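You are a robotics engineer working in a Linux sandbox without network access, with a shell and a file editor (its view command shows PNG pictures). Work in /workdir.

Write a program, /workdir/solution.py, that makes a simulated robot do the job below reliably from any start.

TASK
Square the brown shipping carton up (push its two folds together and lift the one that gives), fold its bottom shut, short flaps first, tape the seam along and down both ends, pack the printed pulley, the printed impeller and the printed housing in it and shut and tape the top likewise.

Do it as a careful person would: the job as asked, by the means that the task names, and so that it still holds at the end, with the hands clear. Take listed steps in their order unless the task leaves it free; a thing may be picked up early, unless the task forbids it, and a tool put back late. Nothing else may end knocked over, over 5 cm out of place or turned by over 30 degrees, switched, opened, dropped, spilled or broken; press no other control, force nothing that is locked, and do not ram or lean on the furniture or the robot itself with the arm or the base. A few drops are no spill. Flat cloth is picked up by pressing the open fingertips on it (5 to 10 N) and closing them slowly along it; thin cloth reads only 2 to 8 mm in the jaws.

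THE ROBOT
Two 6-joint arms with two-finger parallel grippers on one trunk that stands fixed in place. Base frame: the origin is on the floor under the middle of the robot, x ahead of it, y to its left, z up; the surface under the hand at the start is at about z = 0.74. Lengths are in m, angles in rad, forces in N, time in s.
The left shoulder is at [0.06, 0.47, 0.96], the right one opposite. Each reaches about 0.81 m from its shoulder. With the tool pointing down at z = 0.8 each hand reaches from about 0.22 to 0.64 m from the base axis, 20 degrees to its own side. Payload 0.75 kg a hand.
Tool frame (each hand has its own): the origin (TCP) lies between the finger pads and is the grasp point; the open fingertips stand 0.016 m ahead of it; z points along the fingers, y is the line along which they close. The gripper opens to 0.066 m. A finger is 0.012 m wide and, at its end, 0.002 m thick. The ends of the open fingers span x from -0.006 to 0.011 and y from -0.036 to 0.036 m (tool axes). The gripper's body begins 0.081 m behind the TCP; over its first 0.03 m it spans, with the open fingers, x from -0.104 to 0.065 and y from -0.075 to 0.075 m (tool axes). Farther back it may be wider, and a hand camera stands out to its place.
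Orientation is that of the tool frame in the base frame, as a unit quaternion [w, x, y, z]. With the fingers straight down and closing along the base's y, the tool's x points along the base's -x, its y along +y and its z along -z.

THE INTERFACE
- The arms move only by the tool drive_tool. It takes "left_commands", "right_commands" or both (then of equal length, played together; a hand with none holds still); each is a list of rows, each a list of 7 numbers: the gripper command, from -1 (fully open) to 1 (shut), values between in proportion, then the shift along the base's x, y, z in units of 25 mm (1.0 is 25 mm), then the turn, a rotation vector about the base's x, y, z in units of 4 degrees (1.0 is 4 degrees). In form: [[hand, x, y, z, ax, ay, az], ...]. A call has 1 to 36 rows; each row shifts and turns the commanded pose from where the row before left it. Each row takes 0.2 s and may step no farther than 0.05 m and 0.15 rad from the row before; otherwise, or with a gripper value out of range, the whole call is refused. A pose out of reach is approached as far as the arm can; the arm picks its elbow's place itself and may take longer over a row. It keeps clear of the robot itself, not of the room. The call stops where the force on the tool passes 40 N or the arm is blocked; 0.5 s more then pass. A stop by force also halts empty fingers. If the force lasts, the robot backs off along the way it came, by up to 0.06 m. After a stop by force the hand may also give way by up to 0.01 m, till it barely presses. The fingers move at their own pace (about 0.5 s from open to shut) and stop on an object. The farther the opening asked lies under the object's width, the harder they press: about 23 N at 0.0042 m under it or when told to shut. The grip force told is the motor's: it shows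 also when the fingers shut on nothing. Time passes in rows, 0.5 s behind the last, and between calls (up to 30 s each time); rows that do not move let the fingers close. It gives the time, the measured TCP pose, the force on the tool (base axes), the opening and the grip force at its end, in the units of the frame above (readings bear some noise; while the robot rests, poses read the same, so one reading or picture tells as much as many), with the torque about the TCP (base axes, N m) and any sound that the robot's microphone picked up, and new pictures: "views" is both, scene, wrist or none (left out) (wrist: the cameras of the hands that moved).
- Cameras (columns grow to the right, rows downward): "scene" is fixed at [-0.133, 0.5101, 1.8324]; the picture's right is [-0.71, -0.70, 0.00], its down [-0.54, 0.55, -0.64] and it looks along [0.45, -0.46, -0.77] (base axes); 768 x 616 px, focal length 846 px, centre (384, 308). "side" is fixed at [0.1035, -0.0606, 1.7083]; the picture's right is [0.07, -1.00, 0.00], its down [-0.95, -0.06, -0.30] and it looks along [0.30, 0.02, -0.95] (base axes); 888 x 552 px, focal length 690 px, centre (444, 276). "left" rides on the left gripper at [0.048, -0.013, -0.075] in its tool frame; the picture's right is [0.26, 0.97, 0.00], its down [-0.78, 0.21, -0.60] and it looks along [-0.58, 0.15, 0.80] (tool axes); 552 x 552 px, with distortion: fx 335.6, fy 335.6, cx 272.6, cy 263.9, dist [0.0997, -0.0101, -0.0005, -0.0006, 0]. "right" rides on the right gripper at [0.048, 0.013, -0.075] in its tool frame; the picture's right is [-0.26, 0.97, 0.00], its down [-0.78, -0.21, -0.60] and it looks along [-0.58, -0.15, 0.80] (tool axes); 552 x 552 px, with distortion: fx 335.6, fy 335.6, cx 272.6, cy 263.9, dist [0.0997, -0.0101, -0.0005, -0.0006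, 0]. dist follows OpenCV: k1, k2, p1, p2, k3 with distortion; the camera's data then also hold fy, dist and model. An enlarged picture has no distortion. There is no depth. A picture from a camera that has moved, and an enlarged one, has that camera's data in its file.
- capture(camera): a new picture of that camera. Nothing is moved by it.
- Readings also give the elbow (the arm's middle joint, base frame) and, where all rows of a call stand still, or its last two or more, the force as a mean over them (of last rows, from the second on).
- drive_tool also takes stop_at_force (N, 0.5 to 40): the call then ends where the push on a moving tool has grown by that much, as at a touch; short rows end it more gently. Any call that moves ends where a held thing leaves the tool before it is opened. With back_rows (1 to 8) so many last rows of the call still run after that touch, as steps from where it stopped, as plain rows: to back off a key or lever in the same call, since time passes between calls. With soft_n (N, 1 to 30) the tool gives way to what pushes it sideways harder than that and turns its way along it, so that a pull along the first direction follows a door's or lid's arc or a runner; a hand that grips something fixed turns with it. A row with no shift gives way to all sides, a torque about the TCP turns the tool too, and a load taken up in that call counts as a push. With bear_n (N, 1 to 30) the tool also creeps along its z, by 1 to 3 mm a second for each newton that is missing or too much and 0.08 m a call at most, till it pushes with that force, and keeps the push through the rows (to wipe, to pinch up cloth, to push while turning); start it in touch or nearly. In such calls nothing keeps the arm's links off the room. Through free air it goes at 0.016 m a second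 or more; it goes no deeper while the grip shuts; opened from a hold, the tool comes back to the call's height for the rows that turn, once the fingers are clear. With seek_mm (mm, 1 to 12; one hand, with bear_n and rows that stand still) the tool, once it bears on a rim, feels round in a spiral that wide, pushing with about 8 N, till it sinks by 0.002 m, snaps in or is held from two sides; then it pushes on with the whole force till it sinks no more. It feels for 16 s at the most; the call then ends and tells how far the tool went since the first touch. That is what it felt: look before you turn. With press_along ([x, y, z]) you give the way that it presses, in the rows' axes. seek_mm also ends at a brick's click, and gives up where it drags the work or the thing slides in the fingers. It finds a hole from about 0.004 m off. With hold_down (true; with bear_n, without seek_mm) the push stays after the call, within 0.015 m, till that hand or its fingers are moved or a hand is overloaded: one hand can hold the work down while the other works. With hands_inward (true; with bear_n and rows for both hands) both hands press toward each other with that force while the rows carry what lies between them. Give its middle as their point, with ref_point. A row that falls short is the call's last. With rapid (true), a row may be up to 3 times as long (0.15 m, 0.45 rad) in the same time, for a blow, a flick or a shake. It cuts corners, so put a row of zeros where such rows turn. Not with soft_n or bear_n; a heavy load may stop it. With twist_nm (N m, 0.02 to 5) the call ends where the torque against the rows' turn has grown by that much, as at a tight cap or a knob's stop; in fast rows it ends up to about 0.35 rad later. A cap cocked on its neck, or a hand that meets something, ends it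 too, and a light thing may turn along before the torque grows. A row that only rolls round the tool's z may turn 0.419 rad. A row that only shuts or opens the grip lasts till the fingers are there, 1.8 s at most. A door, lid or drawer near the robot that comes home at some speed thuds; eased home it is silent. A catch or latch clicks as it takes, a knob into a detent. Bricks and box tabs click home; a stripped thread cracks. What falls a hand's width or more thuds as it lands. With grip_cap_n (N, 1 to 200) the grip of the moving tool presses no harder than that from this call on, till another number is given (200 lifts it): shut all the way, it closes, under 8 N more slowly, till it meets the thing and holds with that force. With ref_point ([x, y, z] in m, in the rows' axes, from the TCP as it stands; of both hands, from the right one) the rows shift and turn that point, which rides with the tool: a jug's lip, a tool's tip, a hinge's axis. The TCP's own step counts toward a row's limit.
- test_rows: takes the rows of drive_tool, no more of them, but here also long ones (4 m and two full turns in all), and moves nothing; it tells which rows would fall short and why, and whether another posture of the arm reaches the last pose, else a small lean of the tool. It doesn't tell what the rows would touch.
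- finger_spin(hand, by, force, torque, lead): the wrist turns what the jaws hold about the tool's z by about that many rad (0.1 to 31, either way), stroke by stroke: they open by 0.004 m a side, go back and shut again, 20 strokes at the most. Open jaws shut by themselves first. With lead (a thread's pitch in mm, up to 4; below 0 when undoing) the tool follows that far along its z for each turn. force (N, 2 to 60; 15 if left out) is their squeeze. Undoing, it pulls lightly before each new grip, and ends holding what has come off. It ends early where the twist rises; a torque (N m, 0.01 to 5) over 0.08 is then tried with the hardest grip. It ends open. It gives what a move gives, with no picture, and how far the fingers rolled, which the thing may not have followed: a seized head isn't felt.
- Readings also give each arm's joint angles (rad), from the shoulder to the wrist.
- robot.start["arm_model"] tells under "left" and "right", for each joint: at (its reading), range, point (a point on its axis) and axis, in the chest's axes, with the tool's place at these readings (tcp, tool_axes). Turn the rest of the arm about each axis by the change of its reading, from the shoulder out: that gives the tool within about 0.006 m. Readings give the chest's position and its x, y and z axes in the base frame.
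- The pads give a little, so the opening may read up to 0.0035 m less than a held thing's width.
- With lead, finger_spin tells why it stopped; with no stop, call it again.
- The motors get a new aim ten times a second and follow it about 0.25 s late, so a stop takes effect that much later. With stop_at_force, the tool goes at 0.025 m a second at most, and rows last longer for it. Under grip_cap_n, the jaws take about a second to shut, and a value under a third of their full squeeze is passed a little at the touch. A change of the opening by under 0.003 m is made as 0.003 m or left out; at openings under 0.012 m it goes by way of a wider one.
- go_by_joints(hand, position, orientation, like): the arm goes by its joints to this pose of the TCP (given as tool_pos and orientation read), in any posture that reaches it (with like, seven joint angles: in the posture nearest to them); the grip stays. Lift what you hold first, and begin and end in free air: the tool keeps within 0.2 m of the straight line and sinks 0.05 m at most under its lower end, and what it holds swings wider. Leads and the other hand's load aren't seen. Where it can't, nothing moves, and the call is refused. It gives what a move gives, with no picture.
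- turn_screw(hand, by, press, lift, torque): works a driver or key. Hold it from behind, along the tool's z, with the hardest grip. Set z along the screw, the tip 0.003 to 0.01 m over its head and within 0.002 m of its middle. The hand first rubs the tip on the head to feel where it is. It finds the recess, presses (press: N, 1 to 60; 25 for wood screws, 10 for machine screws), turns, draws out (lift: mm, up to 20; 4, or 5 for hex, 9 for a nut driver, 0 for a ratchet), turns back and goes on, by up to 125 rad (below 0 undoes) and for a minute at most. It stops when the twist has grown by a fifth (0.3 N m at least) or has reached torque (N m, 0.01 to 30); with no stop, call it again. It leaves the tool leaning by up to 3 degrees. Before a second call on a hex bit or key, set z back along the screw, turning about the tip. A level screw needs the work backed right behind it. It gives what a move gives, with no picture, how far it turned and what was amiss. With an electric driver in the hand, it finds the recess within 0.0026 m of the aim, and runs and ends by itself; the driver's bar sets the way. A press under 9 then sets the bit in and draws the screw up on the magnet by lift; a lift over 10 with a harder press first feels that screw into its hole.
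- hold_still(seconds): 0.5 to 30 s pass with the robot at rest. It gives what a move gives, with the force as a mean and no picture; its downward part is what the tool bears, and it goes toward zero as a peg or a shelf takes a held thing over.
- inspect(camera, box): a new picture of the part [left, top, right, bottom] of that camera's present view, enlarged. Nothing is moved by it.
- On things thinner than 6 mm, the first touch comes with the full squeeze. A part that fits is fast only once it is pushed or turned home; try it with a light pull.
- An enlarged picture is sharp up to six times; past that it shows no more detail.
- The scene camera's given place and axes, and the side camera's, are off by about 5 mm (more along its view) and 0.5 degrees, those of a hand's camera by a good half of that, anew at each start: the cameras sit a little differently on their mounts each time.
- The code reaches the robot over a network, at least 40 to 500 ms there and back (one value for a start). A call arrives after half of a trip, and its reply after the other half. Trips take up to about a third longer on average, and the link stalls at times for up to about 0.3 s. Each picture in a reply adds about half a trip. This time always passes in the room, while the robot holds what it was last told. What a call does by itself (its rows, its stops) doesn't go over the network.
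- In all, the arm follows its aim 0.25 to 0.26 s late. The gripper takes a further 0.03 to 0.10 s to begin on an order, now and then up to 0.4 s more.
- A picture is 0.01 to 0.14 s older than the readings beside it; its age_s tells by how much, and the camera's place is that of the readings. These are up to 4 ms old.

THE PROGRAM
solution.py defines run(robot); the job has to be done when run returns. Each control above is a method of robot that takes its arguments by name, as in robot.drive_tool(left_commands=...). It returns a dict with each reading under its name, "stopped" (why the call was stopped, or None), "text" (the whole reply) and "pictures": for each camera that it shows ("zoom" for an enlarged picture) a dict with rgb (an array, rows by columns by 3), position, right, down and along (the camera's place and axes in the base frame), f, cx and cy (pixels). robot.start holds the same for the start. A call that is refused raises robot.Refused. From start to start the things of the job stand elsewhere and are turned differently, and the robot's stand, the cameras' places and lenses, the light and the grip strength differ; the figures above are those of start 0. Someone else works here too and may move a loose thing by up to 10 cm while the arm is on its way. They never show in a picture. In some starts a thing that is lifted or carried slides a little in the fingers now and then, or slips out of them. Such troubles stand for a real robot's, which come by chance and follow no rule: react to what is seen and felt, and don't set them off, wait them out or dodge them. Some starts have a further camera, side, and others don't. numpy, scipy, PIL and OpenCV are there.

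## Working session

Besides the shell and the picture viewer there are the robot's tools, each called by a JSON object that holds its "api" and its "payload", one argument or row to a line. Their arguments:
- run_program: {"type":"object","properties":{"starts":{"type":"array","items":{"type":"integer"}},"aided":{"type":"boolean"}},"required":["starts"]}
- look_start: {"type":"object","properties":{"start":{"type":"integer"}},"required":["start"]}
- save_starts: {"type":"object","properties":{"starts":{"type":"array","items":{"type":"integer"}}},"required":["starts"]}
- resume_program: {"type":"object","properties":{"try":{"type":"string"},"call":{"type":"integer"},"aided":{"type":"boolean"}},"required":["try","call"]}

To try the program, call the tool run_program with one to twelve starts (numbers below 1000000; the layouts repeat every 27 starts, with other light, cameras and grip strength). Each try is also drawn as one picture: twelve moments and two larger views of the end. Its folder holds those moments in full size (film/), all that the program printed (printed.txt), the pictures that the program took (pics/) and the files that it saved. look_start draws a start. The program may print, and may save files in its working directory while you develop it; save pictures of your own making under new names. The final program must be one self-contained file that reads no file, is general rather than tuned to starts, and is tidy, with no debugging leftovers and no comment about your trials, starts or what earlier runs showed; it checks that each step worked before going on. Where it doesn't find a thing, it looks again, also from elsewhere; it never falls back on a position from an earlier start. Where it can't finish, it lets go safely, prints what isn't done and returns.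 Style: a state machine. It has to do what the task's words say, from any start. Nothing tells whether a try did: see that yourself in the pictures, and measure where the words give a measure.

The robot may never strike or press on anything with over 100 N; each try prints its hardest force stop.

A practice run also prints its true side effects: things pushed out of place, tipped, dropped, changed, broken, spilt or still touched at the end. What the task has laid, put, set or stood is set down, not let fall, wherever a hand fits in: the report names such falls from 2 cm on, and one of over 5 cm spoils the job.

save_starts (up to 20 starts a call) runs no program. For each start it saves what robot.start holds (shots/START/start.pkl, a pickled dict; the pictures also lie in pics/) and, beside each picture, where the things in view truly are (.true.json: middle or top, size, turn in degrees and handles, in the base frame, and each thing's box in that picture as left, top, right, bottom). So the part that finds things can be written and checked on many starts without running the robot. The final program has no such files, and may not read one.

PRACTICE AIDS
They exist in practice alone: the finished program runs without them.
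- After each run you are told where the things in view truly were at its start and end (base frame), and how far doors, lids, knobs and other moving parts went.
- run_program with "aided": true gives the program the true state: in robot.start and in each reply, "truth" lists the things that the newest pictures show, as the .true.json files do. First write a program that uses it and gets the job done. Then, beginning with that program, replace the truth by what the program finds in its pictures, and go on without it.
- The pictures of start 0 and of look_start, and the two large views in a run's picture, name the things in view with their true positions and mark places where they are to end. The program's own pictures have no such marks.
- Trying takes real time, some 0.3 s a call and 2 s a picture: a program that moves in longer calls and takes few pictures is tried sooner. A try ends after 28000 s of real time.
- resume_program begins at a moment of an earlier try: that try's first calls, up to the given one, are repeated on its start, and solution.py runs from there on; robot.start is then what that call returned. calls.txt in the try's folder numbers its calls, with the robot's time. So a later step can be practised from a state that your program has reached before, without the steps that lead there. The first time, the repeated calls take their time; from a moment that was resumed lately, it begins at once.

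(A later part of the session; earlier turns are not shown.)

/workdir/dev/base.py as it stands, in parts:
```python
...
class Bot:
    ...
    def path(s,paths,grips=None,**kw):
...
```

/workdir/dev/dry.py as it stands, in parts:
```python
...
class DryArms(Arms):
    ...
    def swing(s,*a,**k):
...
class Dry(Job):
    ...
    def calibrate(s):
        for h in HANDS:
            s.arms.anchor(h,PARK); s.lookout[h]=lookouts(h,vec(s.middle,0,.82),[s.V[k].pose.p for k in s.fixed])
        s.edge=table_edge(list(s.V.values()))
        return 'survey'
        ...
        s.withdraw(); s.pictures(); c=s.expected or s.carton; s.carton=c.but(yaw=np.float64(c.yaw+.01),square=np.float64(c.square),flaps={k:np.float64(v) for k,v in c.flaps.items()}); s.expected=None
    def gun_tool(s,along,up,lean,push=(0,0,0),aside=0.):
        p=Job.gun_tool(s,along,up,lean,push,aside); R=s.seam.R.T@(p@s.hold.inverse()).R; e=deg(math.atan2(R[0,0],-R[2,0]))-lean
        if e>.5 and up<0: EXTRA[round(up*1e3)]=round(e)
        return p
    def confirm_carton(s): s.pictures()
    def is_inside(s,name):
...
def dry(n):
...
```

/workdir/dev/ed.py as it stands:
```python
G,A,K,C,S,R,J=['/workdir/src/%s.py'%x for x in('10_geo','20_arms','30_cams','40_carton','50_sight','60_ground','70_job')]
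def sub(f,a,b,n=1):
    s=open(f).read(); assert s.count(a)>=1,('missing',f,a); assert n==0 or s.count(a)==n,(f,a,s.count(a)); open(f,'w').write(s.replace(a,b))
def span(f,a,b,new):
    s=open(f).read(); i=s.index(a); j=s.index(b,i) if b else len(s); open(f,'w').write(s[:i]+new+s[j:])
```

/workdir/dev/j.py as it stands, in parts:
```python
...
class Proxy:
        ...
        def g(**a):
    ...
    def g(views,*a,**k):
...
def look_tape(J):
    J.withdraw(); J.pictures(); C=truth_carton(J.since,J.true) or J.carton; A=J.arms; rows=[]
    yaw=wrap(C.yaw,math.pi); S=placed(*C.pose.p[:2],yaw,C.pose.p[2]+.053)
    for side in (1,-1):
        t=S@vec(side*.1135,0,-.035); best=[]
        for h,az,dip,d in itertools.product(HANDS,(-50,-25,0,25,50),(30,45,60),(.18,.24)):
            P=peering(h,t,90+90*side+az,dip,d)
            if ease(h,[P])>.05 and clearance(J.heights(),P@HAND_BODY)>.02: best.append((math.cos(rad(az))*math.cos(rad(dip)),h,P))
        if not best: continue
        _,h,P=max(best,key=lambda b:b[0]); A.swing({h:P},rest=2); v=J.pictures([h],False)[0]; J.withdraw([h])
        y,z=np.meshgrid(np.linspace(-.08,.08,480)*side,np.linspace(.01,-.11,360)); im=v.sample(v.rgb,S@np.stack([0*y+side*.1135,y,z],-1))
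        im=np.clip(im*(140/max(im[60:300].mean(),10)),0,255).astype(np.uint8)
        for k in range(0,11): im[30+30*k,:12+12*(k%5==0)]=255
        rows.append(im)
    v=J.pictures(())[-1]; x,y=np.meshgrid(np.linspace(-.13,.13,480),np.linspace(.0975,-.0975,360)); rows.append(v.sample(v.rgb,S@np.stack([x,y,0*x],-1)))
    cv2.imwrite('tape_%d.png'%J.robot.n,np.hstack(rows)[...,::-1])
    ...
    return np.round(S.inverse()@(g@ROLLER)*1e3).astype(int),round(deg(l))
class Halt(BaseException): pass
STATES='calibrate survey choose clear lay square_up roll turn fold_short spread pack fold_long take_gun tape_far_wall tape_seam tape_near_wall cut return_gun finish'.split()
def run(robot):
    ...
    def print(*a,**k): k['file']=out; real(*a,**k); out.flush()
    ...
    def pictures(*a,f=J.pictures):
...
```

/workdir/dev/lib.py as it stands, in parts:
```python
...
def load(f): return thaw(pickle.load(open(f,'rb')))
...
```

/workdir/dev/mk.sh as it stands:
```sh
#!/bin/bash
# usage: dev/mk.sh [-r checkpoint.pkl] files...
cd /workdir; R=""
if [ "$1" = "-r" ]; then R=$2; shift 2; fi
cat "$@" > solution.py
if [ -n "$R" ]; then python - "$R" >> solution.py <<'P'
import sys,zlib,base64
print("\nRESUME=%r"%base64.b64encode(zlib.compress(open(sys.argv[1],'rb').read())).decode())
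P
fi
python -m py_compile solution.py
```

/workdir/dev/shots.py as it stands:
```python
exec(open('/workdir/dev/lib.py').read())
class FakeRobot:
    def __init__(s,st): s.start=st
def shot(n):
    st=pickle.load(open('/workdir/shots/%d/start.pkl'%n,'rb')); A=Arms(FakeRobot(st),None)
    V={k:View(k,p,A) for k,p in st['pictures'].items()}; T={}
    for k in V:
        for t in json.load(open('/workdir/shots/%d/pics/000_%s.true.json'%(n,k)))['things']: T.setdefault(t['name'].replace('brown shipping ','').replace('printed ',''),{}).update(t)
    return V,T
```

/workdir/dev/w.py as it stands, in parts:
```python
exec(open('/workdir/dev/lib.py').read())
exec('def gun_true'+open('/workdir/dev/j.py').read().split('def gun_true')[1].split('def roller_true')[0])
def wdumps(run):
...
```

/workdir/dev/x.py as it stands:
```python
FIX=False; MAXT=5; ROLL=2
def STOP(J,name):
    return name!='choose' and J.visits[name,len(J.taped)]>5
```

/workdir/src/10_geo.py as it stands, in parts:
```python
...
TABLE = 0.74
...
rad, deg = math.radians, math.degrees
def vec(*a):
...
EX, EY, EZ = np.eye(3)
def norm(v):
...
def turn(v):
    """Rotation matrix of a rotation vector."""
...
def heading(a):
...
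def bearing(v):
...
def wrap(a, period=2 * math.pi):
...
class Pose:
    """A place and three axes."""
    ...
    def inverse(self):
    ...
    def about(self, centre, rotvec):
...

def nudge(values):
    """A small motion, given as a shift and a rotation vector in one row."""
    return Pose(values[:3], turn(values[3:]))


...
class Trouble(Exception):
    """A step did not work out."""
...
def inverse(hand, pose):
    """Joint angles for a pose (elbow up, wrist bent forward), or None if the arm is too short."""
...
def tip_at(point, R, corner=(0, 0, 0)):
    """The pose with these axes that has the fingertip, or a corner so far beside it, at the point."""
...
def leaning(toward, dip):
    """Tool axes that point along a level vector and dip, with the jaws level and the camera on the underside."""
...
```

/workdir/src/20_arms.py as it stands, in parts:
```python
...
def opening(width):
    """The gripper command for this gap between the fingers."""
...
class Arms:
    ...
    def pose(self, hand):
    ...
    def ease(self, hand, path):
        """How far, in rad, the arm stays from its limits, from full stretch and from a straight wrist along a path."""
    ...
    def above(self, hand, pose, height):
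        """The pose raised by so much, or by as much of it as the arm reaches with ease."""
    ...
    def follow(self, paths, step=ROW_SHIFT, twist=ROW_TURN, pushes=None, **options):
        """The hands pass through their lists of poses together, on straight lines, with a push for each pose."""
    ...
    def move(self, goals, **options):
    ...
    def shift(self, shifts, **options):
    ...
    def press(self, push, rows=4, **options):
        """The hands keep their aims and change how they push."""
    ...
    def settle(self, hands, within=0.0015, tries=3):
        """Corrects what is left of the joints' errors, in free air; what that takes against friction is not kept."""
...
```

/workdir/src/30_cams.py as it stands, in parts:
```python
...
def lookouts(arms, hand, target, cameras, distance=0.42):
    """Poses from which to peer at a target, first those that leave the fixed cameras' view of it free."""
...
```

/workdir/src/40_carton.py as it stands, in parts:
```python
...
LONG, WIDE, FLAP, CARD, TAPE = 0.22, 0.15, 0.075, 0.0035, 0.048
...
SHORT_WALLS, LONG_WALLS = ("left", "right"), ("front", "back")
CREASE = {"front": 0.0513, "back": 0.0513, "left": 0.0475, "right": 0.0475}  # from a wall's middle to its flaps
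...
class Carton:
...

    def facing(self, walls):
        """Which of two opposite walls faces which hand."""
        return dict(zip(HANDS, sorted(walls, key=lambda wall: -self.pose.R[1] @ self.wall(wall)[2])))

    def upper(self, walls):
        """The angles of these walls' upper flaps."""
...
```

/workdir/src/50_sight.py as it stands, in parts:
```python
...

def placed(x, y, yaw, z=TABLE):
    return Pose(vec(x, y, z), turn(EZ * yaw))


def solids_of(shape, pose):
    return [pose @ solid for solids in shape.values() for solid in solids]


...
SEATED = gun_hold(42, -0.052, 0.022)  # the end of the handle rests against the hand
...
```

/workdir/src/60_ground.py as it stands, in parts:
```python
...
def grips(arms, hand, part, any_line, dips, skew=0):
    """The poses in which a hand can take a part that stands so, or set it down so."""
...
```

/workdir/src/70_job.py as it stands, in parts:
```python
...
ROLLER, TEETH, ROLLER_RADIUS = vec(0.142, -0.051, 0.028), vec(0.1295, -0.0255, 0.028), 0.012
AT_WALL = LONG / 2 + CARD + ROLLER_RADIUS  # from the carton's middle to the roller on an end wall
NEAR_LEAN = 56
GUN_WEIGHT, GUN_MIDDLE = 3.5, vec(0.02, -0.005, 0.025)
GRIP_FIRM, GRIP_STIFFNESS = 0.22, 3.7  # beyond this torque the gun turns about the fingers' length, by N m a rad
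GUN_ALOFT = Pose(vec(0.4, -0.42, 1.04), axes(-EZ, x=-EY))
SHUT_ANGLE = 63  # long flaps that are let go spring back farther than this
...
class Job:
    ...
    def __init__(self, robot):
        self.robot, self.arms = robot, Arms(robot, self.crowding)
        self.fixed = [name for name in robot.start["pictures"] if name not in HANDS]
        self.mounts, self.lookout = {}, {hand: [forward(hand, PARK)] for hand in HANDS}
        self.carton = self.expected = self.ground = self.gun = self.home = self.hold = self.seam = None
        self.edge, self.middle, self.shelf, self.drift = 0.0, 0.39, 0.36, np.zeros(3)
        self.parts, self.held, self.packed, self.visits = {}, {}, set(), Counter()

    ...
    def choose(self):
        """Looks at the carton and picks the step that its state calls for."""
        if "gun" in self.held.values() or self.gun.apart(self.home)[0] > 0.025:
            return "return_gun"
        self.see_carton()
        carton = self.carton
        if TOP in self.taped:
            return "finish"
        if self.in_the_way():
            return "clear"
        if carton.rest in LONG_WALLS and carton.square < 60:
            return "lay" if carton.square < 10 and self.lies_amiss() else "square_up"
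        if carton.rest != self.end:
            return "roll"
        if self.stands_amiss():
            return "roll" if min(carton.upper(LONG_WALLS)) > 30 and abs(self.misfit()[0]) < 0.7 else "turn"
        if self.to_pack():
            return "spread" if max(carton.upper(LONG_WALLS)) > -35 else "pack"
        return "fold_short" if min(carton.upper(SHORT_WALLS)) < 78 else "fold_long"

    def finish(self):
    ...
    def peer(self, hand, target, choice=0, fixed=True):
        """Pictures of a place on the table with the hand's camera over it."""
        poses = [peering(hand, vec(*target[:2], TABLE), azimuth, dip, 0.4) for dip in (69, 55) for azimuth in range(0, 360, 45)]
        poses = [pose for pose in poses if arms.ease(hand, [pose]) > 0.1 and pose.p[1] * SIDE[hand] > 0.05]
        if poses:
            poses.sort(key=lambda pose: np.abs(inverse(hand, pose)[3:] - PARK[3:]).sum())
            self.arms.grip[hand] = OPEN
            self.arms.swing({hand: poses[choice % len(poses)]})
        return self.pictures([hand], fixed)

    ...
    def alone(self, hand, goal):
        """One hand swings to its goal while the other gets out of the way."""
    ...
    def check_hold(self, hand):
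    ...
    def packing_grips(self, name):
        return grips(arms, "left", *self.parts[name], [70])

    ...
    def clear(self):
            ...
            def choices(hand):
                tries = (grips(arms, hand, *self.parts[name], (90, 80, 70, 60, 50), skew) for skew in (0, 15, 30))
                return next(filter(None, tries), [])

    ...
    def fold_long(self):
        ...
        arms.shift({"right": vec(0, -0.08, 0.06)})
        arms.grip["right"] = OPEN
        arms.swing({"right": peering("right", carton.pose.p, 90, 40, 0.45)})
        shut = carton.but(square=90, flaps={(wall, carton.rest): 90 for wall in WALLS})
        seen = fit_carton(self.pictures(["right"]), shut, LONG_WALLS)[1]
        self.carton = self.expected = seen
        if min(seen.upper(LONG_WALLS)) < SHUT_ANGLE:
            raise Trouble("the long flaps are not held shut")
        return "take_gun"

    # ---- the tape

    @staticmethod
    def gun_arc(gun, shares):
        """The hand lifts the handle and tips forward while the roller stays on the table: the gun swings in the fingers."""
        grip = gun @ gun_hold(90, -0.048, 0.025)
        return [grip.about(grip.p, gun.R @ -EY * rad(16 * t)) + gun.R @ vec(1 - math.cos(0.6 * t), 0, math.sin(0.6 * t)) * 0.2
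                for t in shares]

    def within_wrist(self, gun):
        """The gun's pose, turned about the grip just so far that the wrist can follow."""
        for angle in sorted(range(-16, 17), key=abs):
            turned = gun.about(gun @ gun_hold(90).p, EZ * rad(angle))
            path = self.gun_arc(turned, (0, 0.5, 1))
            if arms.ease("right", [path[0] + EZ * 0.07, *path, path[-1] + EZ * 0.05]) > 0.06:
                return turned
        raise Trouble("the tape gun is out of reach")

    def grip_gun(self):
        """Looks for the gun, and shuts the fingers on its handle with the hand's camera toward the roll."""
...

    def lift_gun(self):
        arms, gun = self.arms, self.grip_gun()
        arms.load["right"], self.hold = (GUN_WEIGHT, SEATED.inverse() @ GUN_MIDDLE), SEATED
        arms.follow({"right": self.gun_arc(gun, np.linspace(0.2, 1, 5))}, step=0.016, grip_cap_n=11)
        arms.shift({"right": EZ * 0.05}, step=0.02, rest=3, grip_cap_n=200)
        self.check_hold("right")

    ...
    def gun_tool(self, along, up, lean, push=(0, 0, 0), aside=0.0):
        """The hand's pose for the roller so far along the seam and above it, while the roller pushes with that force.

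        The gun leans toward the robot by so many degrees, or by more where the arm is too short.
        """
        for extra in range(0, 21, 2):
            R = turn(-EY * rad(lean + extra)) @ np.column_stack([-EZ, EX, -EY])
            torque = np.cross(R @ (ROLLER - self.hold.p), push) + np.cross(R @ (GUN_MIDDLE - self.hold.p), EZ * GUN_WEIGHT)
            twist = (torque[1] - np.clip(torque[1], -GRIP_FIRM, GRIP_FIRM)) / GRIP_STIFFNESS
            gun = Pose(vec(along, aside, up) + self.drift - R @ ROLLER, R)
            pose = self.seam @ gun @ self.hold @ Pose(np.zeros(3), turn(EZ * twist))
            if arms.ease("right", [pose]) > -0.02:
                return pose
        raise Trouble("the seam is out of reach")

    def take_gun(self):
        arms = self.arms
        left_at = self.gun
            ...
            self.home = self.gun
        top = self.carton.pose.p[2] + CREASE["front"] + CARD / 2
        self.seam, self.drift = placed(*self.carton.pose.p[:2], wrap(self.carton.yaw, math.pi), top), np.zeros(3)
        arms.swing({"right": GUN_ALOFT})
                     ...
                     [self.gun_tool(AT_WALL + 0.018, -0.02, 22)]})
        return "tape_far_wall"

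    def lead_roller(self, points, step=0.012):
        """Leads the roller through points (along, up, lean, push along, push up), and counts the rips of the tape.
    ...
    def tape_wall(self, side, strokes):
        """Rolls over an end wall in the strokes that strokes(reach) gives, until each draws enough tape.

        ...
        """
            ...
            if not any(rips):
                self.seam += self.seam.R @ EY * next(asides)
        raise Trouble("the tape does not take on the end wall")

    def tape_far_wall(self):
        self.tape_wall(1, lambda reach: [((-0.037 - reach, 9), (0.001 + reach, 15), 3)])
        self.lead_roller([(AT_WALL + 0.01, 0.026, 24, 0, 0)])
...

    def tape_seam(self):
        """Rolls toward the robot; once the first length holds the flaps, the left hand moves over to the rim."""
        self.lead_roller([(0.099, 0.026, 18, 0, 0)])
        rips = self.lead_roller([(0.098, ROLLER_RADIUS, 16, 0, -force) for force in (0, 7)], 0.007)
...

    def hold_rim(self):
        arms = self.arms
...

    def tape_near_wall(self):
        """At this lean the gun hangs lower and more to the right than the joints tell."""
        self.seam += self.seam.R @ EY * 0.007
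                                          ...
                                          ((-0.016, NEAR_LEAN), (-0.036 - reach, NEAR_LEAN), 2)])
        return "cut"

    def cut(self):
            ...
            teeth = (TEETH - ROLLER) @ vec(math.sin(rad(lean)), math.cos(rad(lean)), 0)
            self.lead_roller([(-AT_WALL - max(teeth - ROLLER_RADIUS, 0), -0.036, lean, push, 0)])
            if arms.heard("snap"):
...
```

```bash
cd /workdir && cat > /tmp/e2.py <<'EOF'
exec(open('/workdir/dev/ed.py').read())
sub(J,"poses = [pose for pose in poses if arms.ease(hand, [pose]) > 0.1","poses = [pose for pose in poses if self.arms.ease(hand, [pose]) > 0.1")
sub(J,'return grips(arms, "left", *self.parts[name], [70])','return grips(self.arms, "left", *self.parts[name], [70])')
sub(J,'tries = (grips(arms, hand,','tries = (grips(self.arms, hand,')
sub(J,'if arms.ease("right", [path[0] + EZ * 0.07','if self.arms.ease("right", [path[0] + EZ * 0.07')
sub(J,'if arms.ease("right", [pose]) > -0.02','if self.arms.ease("right", [pose]) > -0.02')
sub(J,"self.edge, self.middle, self.shelf, self.drift = 0.0, 0.39, 0.36, np.zeros(3)","self.edge, self.middle, self.shelf, self.aside, self.drift = 0.0, 0.39, 0.36, 0.0, np.zeros(3)")
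sub(J,'''        return "fold_short" if min(carton.upper(SHORT_WALLS)) < 78 else "fold_long"
''','''        if min(carton.upper(LONG_WALLS)) > SHUT_ANGLE:
            return "hold_shut"
        return "fold_short" if min(carton.upper(SHORT_WALLS)) < 78 else "fold_long"
''')
sub(J,'''        return "take_gun"

    # ---- the tape
''','''        return "take_gun"

    def hold_shut(self):
        """Sets the left hand's fingers astride the seam of flaps that a first length of tape holds down."""
        arms = self.arms
        astride = self.carton.seam() @ tip_at(vec(-0.03, 0.019, 0), leaning(heading(rad(-10)), 55), (0.006, 0.019, 0))
        arms.grip["left"] = opening(0.036)
        self.alone("left", arms.above("left", astride, 0.1))
        self.confirm_carton()
        arms.move({"left": astride + EZ * 0.035})
        arms.settle(["left"])
        arms.move({"left": astride}, step=0.008, push={"left": -EZ * 8})
        arms.press({"left": -EZ * 16})
        return "take_gun"

    # ---- the tape
''')
sub(C,'''    def facing(self, walls):''','''    def seam(self):
        """The axes in the middle of the upper end when it is shut, with x along the seam, away from the robot."""
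        return placed(*self.pose.p[:2], wrap(self.yaw, math.pi), self.pose.p[2] + CREASE["front"] + CARD / 2)

    def facing(self, walls):''')
span(S,'def placed(x, y, yaw','def solids_of','')
sub(G,'def nudge(values):','''def placed(x, y, yaw, z=TABLE):
    return Pose(vec(x, y, z), turn(EZ * yaw))


def nudge(values):''')
span(J,'    def lift_gun(self):','    def gun_tool(','''    def seat(self, hold):
        """Notes the hand's pose in the gun's axes, and with it where the gun weighs and where its roller is."""
        self.hold = hold
        self.arms.load["right"] = GUN_WEIGHT, hold.inverse() @ GUN_MIDDLE
        self.arms.contact["right"] = hold.inverse() @ ROLLER

    def lift_gun(self):
        arms, gun = self.arms, self.grip_gun()
        self.seat(SEATED)
        arms.follow({"right": self.gun_arc(gun, np.linspace(0.2, 1, 5))}, step=0.016, grip_cap_n=11)
        arms.shift({"right": EZ * 0.05}, step=0.02, rest=3, grip_cap_n=200)
        self.check_hold("right")

    def see_roller(self):
        """The left hand's camera tells where the seam runs, and how far the gun has swung in the fingers."""
        arms, (view,) = self.arms, self.pictures(["left"], False)
        self.seam = find_seam(view, self.seam)
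        offset = roller_offset(view, Pose(arms.pose("right") @ arms.contact["right"], self.seam.R))
        self.seat(self.hold.about(self.hold.p, -EY * offset / norm(ROLLER - self.hold.p)))

''')
sub(J,"gun = Pose(vec(along, aside, up) + self.drift - R @ ROLLER, R)","gun = Pose(vec(along, self.aside + aside, up) + self.drift - R @ ROLLER, R)")
span(J,'''        top = self.carton.pose.p[2] + CREASE["front"] + CARD / 2
        self.seam, self.drift''','''        return "tape_far_wall"''','''        self.seam, self.aside, self.drift = self.carton.seam(), ASIDE, np.zeros(3)
        arms.swing({"right": GUN_ALOFT})
        arms.swing({"right": self.gun_tool(0.09, 0.03, 17, aside=-0.22)})
        arms.follow({"right": [self.gun_tool(0.135, 0.025, 26, aside=aside) for aside in (-0.12, 0)]})
        self.check_hold("right")
        self.see_roller()
        arms.follow({"right": [self.gun_tool(0.135, 0.025, 26), self.gun_tool(AT_WALL + 0.018, -0.02, 22)]})
''')
sub(J,"NEAR_LEAN = 56\n","NEAR_LEAN = 56\nASIDE, NEAR_ASIDE = 0.003, 0.0115  # the gun's weight draws the roller to the right, the more so the more it leans\n")
sub(J,"self.seam += self.seam.R @ EY * next(asides)","self.aside += next(asides)")
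sub(J,'''[((-0.037 - reach, 9), (0.001 + reach, 15), 3)])''','''[((-0.042 - reach, 9), (-0.006 + reach / 2, 14), 3)])''')
span(J,'''        self.lead_roller([(0.099, 0.026, 18, 0, 0)])''','''    def hold_rim''','''        self.lead_roller([(0.103, 0.026, 18, 0, 0)])
        self.aside = ASIDE
        self.see_roller()
        self.lead_roller([(0.103, 0.022, 18, 0, 0)])
        rips = self.lead_roller([(0.102, ROLLER_RADIUS, 16, 0, -force) for force in (0, 7)], 0.007)
        for along in np.linspace(0.102, -0.1, 17):
            if self.drift[2] < -0.01:
                raise Trouble("the roller has left the top of the carton")
            if 0.045 < along < 0.055:
                self.hold_rim()
            rips += self.lead_roller([(along, ROLLER_RADIUS, np.interp(along, [0.06, 0.1], [8, 16]), -1.5, -7)], 0.013)
        if rips < 10:
            raise Trouble("the tape does not take on the seam")
        self.lead_roller([(-0.1, ROLLER_RADIUS, 10, 0, 0)])
        self.drift = np.zeros(3)
        self.lead_roller([(-0.104, 0.024, 10, 0, 0), (-AT_WALL - 0.018, 0.022, 30, 0, 0)])
        return "tape_near_wall"

''')
span(J,'''        """At this lean the gun hangs lower''','''        return "cut"''','''        self.aside = NEAR_ASIDE
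        self.tape_wall(-1, lambda reach: [((-0.02, NEAR_LEAN), (-0.002 + reach / 2, NEAR_LEAN), 1),
                                          ((-0.016, NEAR_LEAN), (-0.046 - reach / 2, NEAR_LEAN), 2)])
''')
sub(J,"max(teeth - ROLLER_RADIUS, 0), -0.036, lean","max(teeth - ROLLER_RADIUS, 0), -0.04, lean")
D='/workdir/dev/dry.py'; H='/workdir/dev/j.py'
sub(D,"lookouts(h,","lookouts(s.arms,h,"); sub(D,"fold_long take_gun tape_far_wall","fold_long hold_shut take_gun tape_far_wall")
sub(D,"    def confirm_carton(s)","    def see_roller(s): pass\n    def confirm_carton(s)")
sub(H,"fold_long take_gun","fold_long hold_shut take_gun"); sub(H,"if ease(h,","if A.ease(h,")
sub(H,"class Halt(","""def spy_roller(f=roller_offset,g=find_seam):
    global roller_offset,find_seam
    def roller_offset(v,p): r=f(v,p); print('       roller offset %.1f'%(r*1e3)); return r
    def find_seam(v,s): r=g(v,s); print('       seam shift %.1f yaw %.1f'%((r.p-s.p)[1]*1e3,deg(bearing(r.R[:,0])-bearing(s.R[:,0])))); return r
spy_roller()
class Halt(""")
EOF
python /tmp/e2.py; export OMP_NUM_THREADS=1; time python dev/dry.py 0 1 2 3 4 5 6 7 8 9 10 11 12 13 14 15 16 17 18 19 20 21 22 23 24 25 26 2>&1 | cut -c1-200
```

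```text
-- 0 The carton is packed and taped shut.
extra lean {-20: 5, -14: 5, -8: 5, -2: 5, -16: 5, -24: 5, -31: 5, -38: 5, -46: 5, -40: 5} t=876 mid 0.395 shelf 0.34 edge 0.24 depth 0.63 clear lay .. pack pack pack ..
   tape_seam2 {'q5': 0.259}
-- 1 The carton is packed and taped shut.
extra lean {-20: 5, -14: 5, -8: 5, -2: 5, -16: 5, -24: 5, -31: 5, -38: 5, -46: 5, -40: 5} t=858 mid 0.395 shelf 0.34 edge 0.25 depth 0.71 clear lay .. pack pack pack ..
   tape_seam2 {'q5': 0.259}
-- 2 The carton is packed and taped shut.
extra lean {-20: 5, -14: 5, -8: 5, -2: 5, -16: 5, -24: 5, -31: 5, -38: 5, -46: 5, -40: 5} t=846 mid 0.395 shelf 0.34 edge 0.19 depth 0.63 clear lay .. pack pack pack ..
   tape_seam2 {'q5': 0.259}
-- 3 The carton is packed and taped shut.
extra lean {-20: 5, -14: 5, -8: 5, -2: 5, -16: 5, -24: 5, -31: 5, -38: 5, -46: 5, -40: 5} t=865 mid 0.395 shelf 0.34 edge 0.23 depth 0.60 clear lay .. pack pack pack ..
   tape_seam2 {'q5': 0.259}
-- 4 The carton is packed and taped shut.
extra lean {-20: 5, -14: 5, -8: 5, -2: 5, -16: 5, -24: 5, -31: 5, -38: 5, -46: 5, -40: 5} t=881 mid 0.395 shelf 0.34 edge 0.20 depth 0.64 clear lay .. pack pack pack ..
   tape_seam2 {'q5': 0.259}
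-- 5 The carton is packed and taped shut.
extra lean {-20: 5, -14: 5, -8: 5, -2: 5, -16: 5, -24: 5, -31: 5, -38: 5, -46: 5, -40: 5} t=875 mid 0.395 shelf 0.34 edge 0.19 depth 0.64 clear lay .. pack pack pack ..
   tape_seam2 {'q5': 0.259}
-- 6 The carton is packed and taped shut.
extra lean {-20: 5, -14: 5, -8: 5, -2: 5, -16: 5, -24: 5, -31: 5, -38: 5, -46: 5, -40: 5} t=905 mid 0.395 shelf 0.34 edge 0.24 depth 0.71 clear clear lay .. pack pack pack ..
   tape_seam2 {'q5': 0.259}
-- 7 The carton is packed and taped shut.
extra lean {-20: 5, -14: 5, -8: 5, -2: 5, -16: 5, -24: 5, -31: 5, -38: 5, -46: 5, -40: 5} t=881 mid 0.375 shelf 0.34 edge 0.21 depth 0.56 clear lay lay .. pack pack pack ..
   tape_seam2 {'q5': 0.259}
-- 8 The carton is packed and taped shut.
extra lean {-20: 5, -14: 5, -8: 5, -2: 5, -16: 5, -24: 5, -31: 5, -38: 5, -46: 5, -40: 5} t=876 mid 0.395 shelf 0.34 edge 0.20 depth 0.62 clear lay .. pack pack pack ..
   tape_seam2 {'q5': 0.259}
-- 9 The carton is packed and taped shut.
extra lean {-20: 5, -14: 5, -8: 5, -2: 5, -16: 5, -24: 5, -31: 5, -38: 5, -46: 5, -40: 5} t=876 mid 0.375 shelf 0.34 edge 0.19 depth 0.55 clear lay .. pack pack pack ..
   tape_seam2 {'q5': 0.259}
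-- 10 The carton is packed and taped shut.
extra lean {-20: 5, -14: 5, -8: 5, -2: 5, -16: 5, -24: 5, -31: 5, -38: 5, -46: 5, -40: 5} t=866 mid 0.395 shelf 0.34 edge 0.24 depth 0.63 clear lay .. pack pack pack ..
   tape_seam2 {'q5': 0.259}
-- 11 The carton is packed and taped shut.
extra lean {-20: 5, -14: 5, -8: 5, -2: 5, -16: 5, -24: 5, -31: 5, -38: 5, -46: 5, -40: 5} t=867 mid 0.395 shelf 0.34 edge 0.20 depth 0.64 clear lay .. pack pack pack ..
   tape_seam2 {'q5': 0.259}
-- 12 The carton is packed and taped shut.
extra lean {-20: 5, -14: 5, -8: 5, -2: 5, -16: 5, -24: 5, -31: 5, -38: 5, -46: 5, -40: 5} t=869 mid 0.395 shelf 0.34 edge 0.25 depth 0.72 clear lay .. pack pack pack ..
   tape_seam2 {'q5': 0.259}
-- 13 The carton is packed and taped shut.
extra lean {-20: 5, -14: 5, -8: 5, -2: 5, -16: 5, -24: 5, -31: 5, -38: 5, -46: 5, -40: 5} t=857 mid 0.395 shelf 0.34 edge 0.19 depth 0.68 clear lay .. pack pack pack ..
   tape_seam2 {'q5': 0.259}
-- 14 The carton is packed and taped shut.
extra lean {-20: 5, -14: 5, -8: 5, -2: 5, -16: 5, -24: 5, -31: 5, -38: 5, -46: 5, -40: 5} t=860 mid 0.395 shelf 0.35 edge 0.24 depth 0.65 clear lay .. pack pack pack ..
   tape_seam2 {'q5': 0.259}
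-- 15 The carton is packed and taped shut.
extra lean {-20: 5, -14: 5, -8: 5, -2: 5, -16: 5, -24: 5, -31: 5, -38: 5, -46: 5, -40: 5} t=872 mid 0.395 shelf 0.34 edge 0.19 depth 0.65 clear lay .. pack pack pack ..
   tape_seam2 {'q5': 0.259}
-- 16 The carton is packed and taped shut.
extra lean {-20: 5, -14: 5, -8: 5, -2: 5, -16: 5, -24: 5, -31: 5, -38: 5, -46: 5, -40: 5} t=875 mid 0.395 shelf 0.34 edge 0.19 depth 0.66 clear lay .. pack pack pack ..
   tape_seam2 {'q5': 0.259}
-- 17 The carton is packed and taped shut.
extra lean {-20: 5, -14: 5, -8: 5, -2: 5, -16: 5, -24: 5, -31: 5, -38: 5, -46: 5, -40: 5} t=890 mid 0.395 shelf 0.34 edge 0.29 depth 0.72 clear lay lay .. pack pack pack ..
   tape_seam2 {'q5': 0.259}
-- 18 The carton is packed and taped shut.
extra lean {-20: 5, -14: 5, -8: 5, -2: 5, -16: 5, -24: 5, -31: 5, -38: 5, -46: 5, -40: 5} t=862 mid 0.395 shelf 0.34 edge 0.17 depth 0.63 clear lay .. pack pack pack ..
   tape_seam2 {'q5': 0.259}
-- 19 The carton is packed and taped shut.
extra lean {-20: 5, -14: 5, -8: 5, -2: 5, -16: 5, -24: 5, -31: 5, -38: 5, -46: 5, -40: 5} t=854 mid 0.395 shelf 0.38 edge 0.23 depth 0.68 clear lay .. pack pack pack ..
   tape_seam2 {'q5': 0.259}
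-- 20 The carton is packed and taped shut.
extra lean {-20: 5, -14: 5, -8: 5, -2: 5, -16: 5, -24: 5, -31: 5, -38: 5, -46: 5, -40: 5} t=890 mid 0.395 shelf 0.34 edge 0.24 depth 0.60 clear lay lay .. pack pack pack ..
   tape_seam2 {'q5': 0.259}
-- 21 The carton is packed and taped shut.
extra lean {-20: 5, -14: 5, -8: 5, -2: 5, -16: 5, -24: 5, -31: 5, -38: 5, -46: 5, -40: 5} t=864 mid 0.395 shelf 0.41 edge 0.24 depth 0.60 clear lay .. pack pack pack ..
   tape_seam2 {'q5': 0.259}
-- 22 The carton is packed and taped shut.
extra lean {-20: 5, -14: 5, -8: 5, -2: 5, -16: 5, -24: 5, -31: 5, -38: 5, -46: 5, -40: 5} t=903 mid 0.395 shelf 0.34 edge 0.20 depth 0.66 clear clear lay .. pack pack pack ..
   tape_seam2 {'q5': 0.259}
-- 23 The carton is packed and taped shut.
extra lean {-20: 5, -14: 5, -8: 5, -2: 5, -16: 5, -24: 5, -31: 5, -38: 5, -46: 5, -40: 5} t=894 mid 0.395 shelf 0.34 edge 0.19 depth 0.60 clear lay lay .. pack pack pack ..
   tape_seam2 {'q5': 0.259}
-- 24 The carton is packed and taped shut.
extra lean {-20: 5, -14: 5, -8: 5, -2: 5, -16: 5, -24: 5, -31: 5, -38: 5, -46: 5, -40: 5} t=897 mid 0.395 shelf 0.34 edge 0.30 depth 0.72 clear clear lay .. pack pack pack ..
   tape_seam2 {'q5': 0.259}
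-- 25 The carton is packed and taped shut.
extra lean {-20: 5, -14: 5, -8: 5, -2: 5, -16: 5, -24: 5, -31: 5, -38: 5, -46: 5, -40: 5} t=870 mid 0.395 shelf 0.34 edge 0.24 depth 0.63 clear lay .. pack pack pack ..
   tape_seam2 {'q5': 0.259}
-- 26 The carton is packed and taped shut.
extra lean {-20: 5, -14: 5, -8: 5, -2: 5, -16: 5, -24: 5, -31: 5, -38: 5, -46: 5, -40: 5} t=868 mid 0.395 shelf 0.34 edge 0.24 depth 0.63 clear lay .. pack pack pack ..
   tape_seam2 {'q5': 0.259}
real	4m25.724s
user	4m23.814s
sys	0m0.462s
```

```bash
cd /workdir && sed -i 's/def roller_true(J,hands=(.right.,),p=None):/def roller_true(J,hands=(),p=None):/' dev/j.py && sed -i 's/ROLL=2/ROLL=1/' dev/x.py && dev/mk.sh src/*.py dev/j.py dev/x.py
```

```text
(no output)
```

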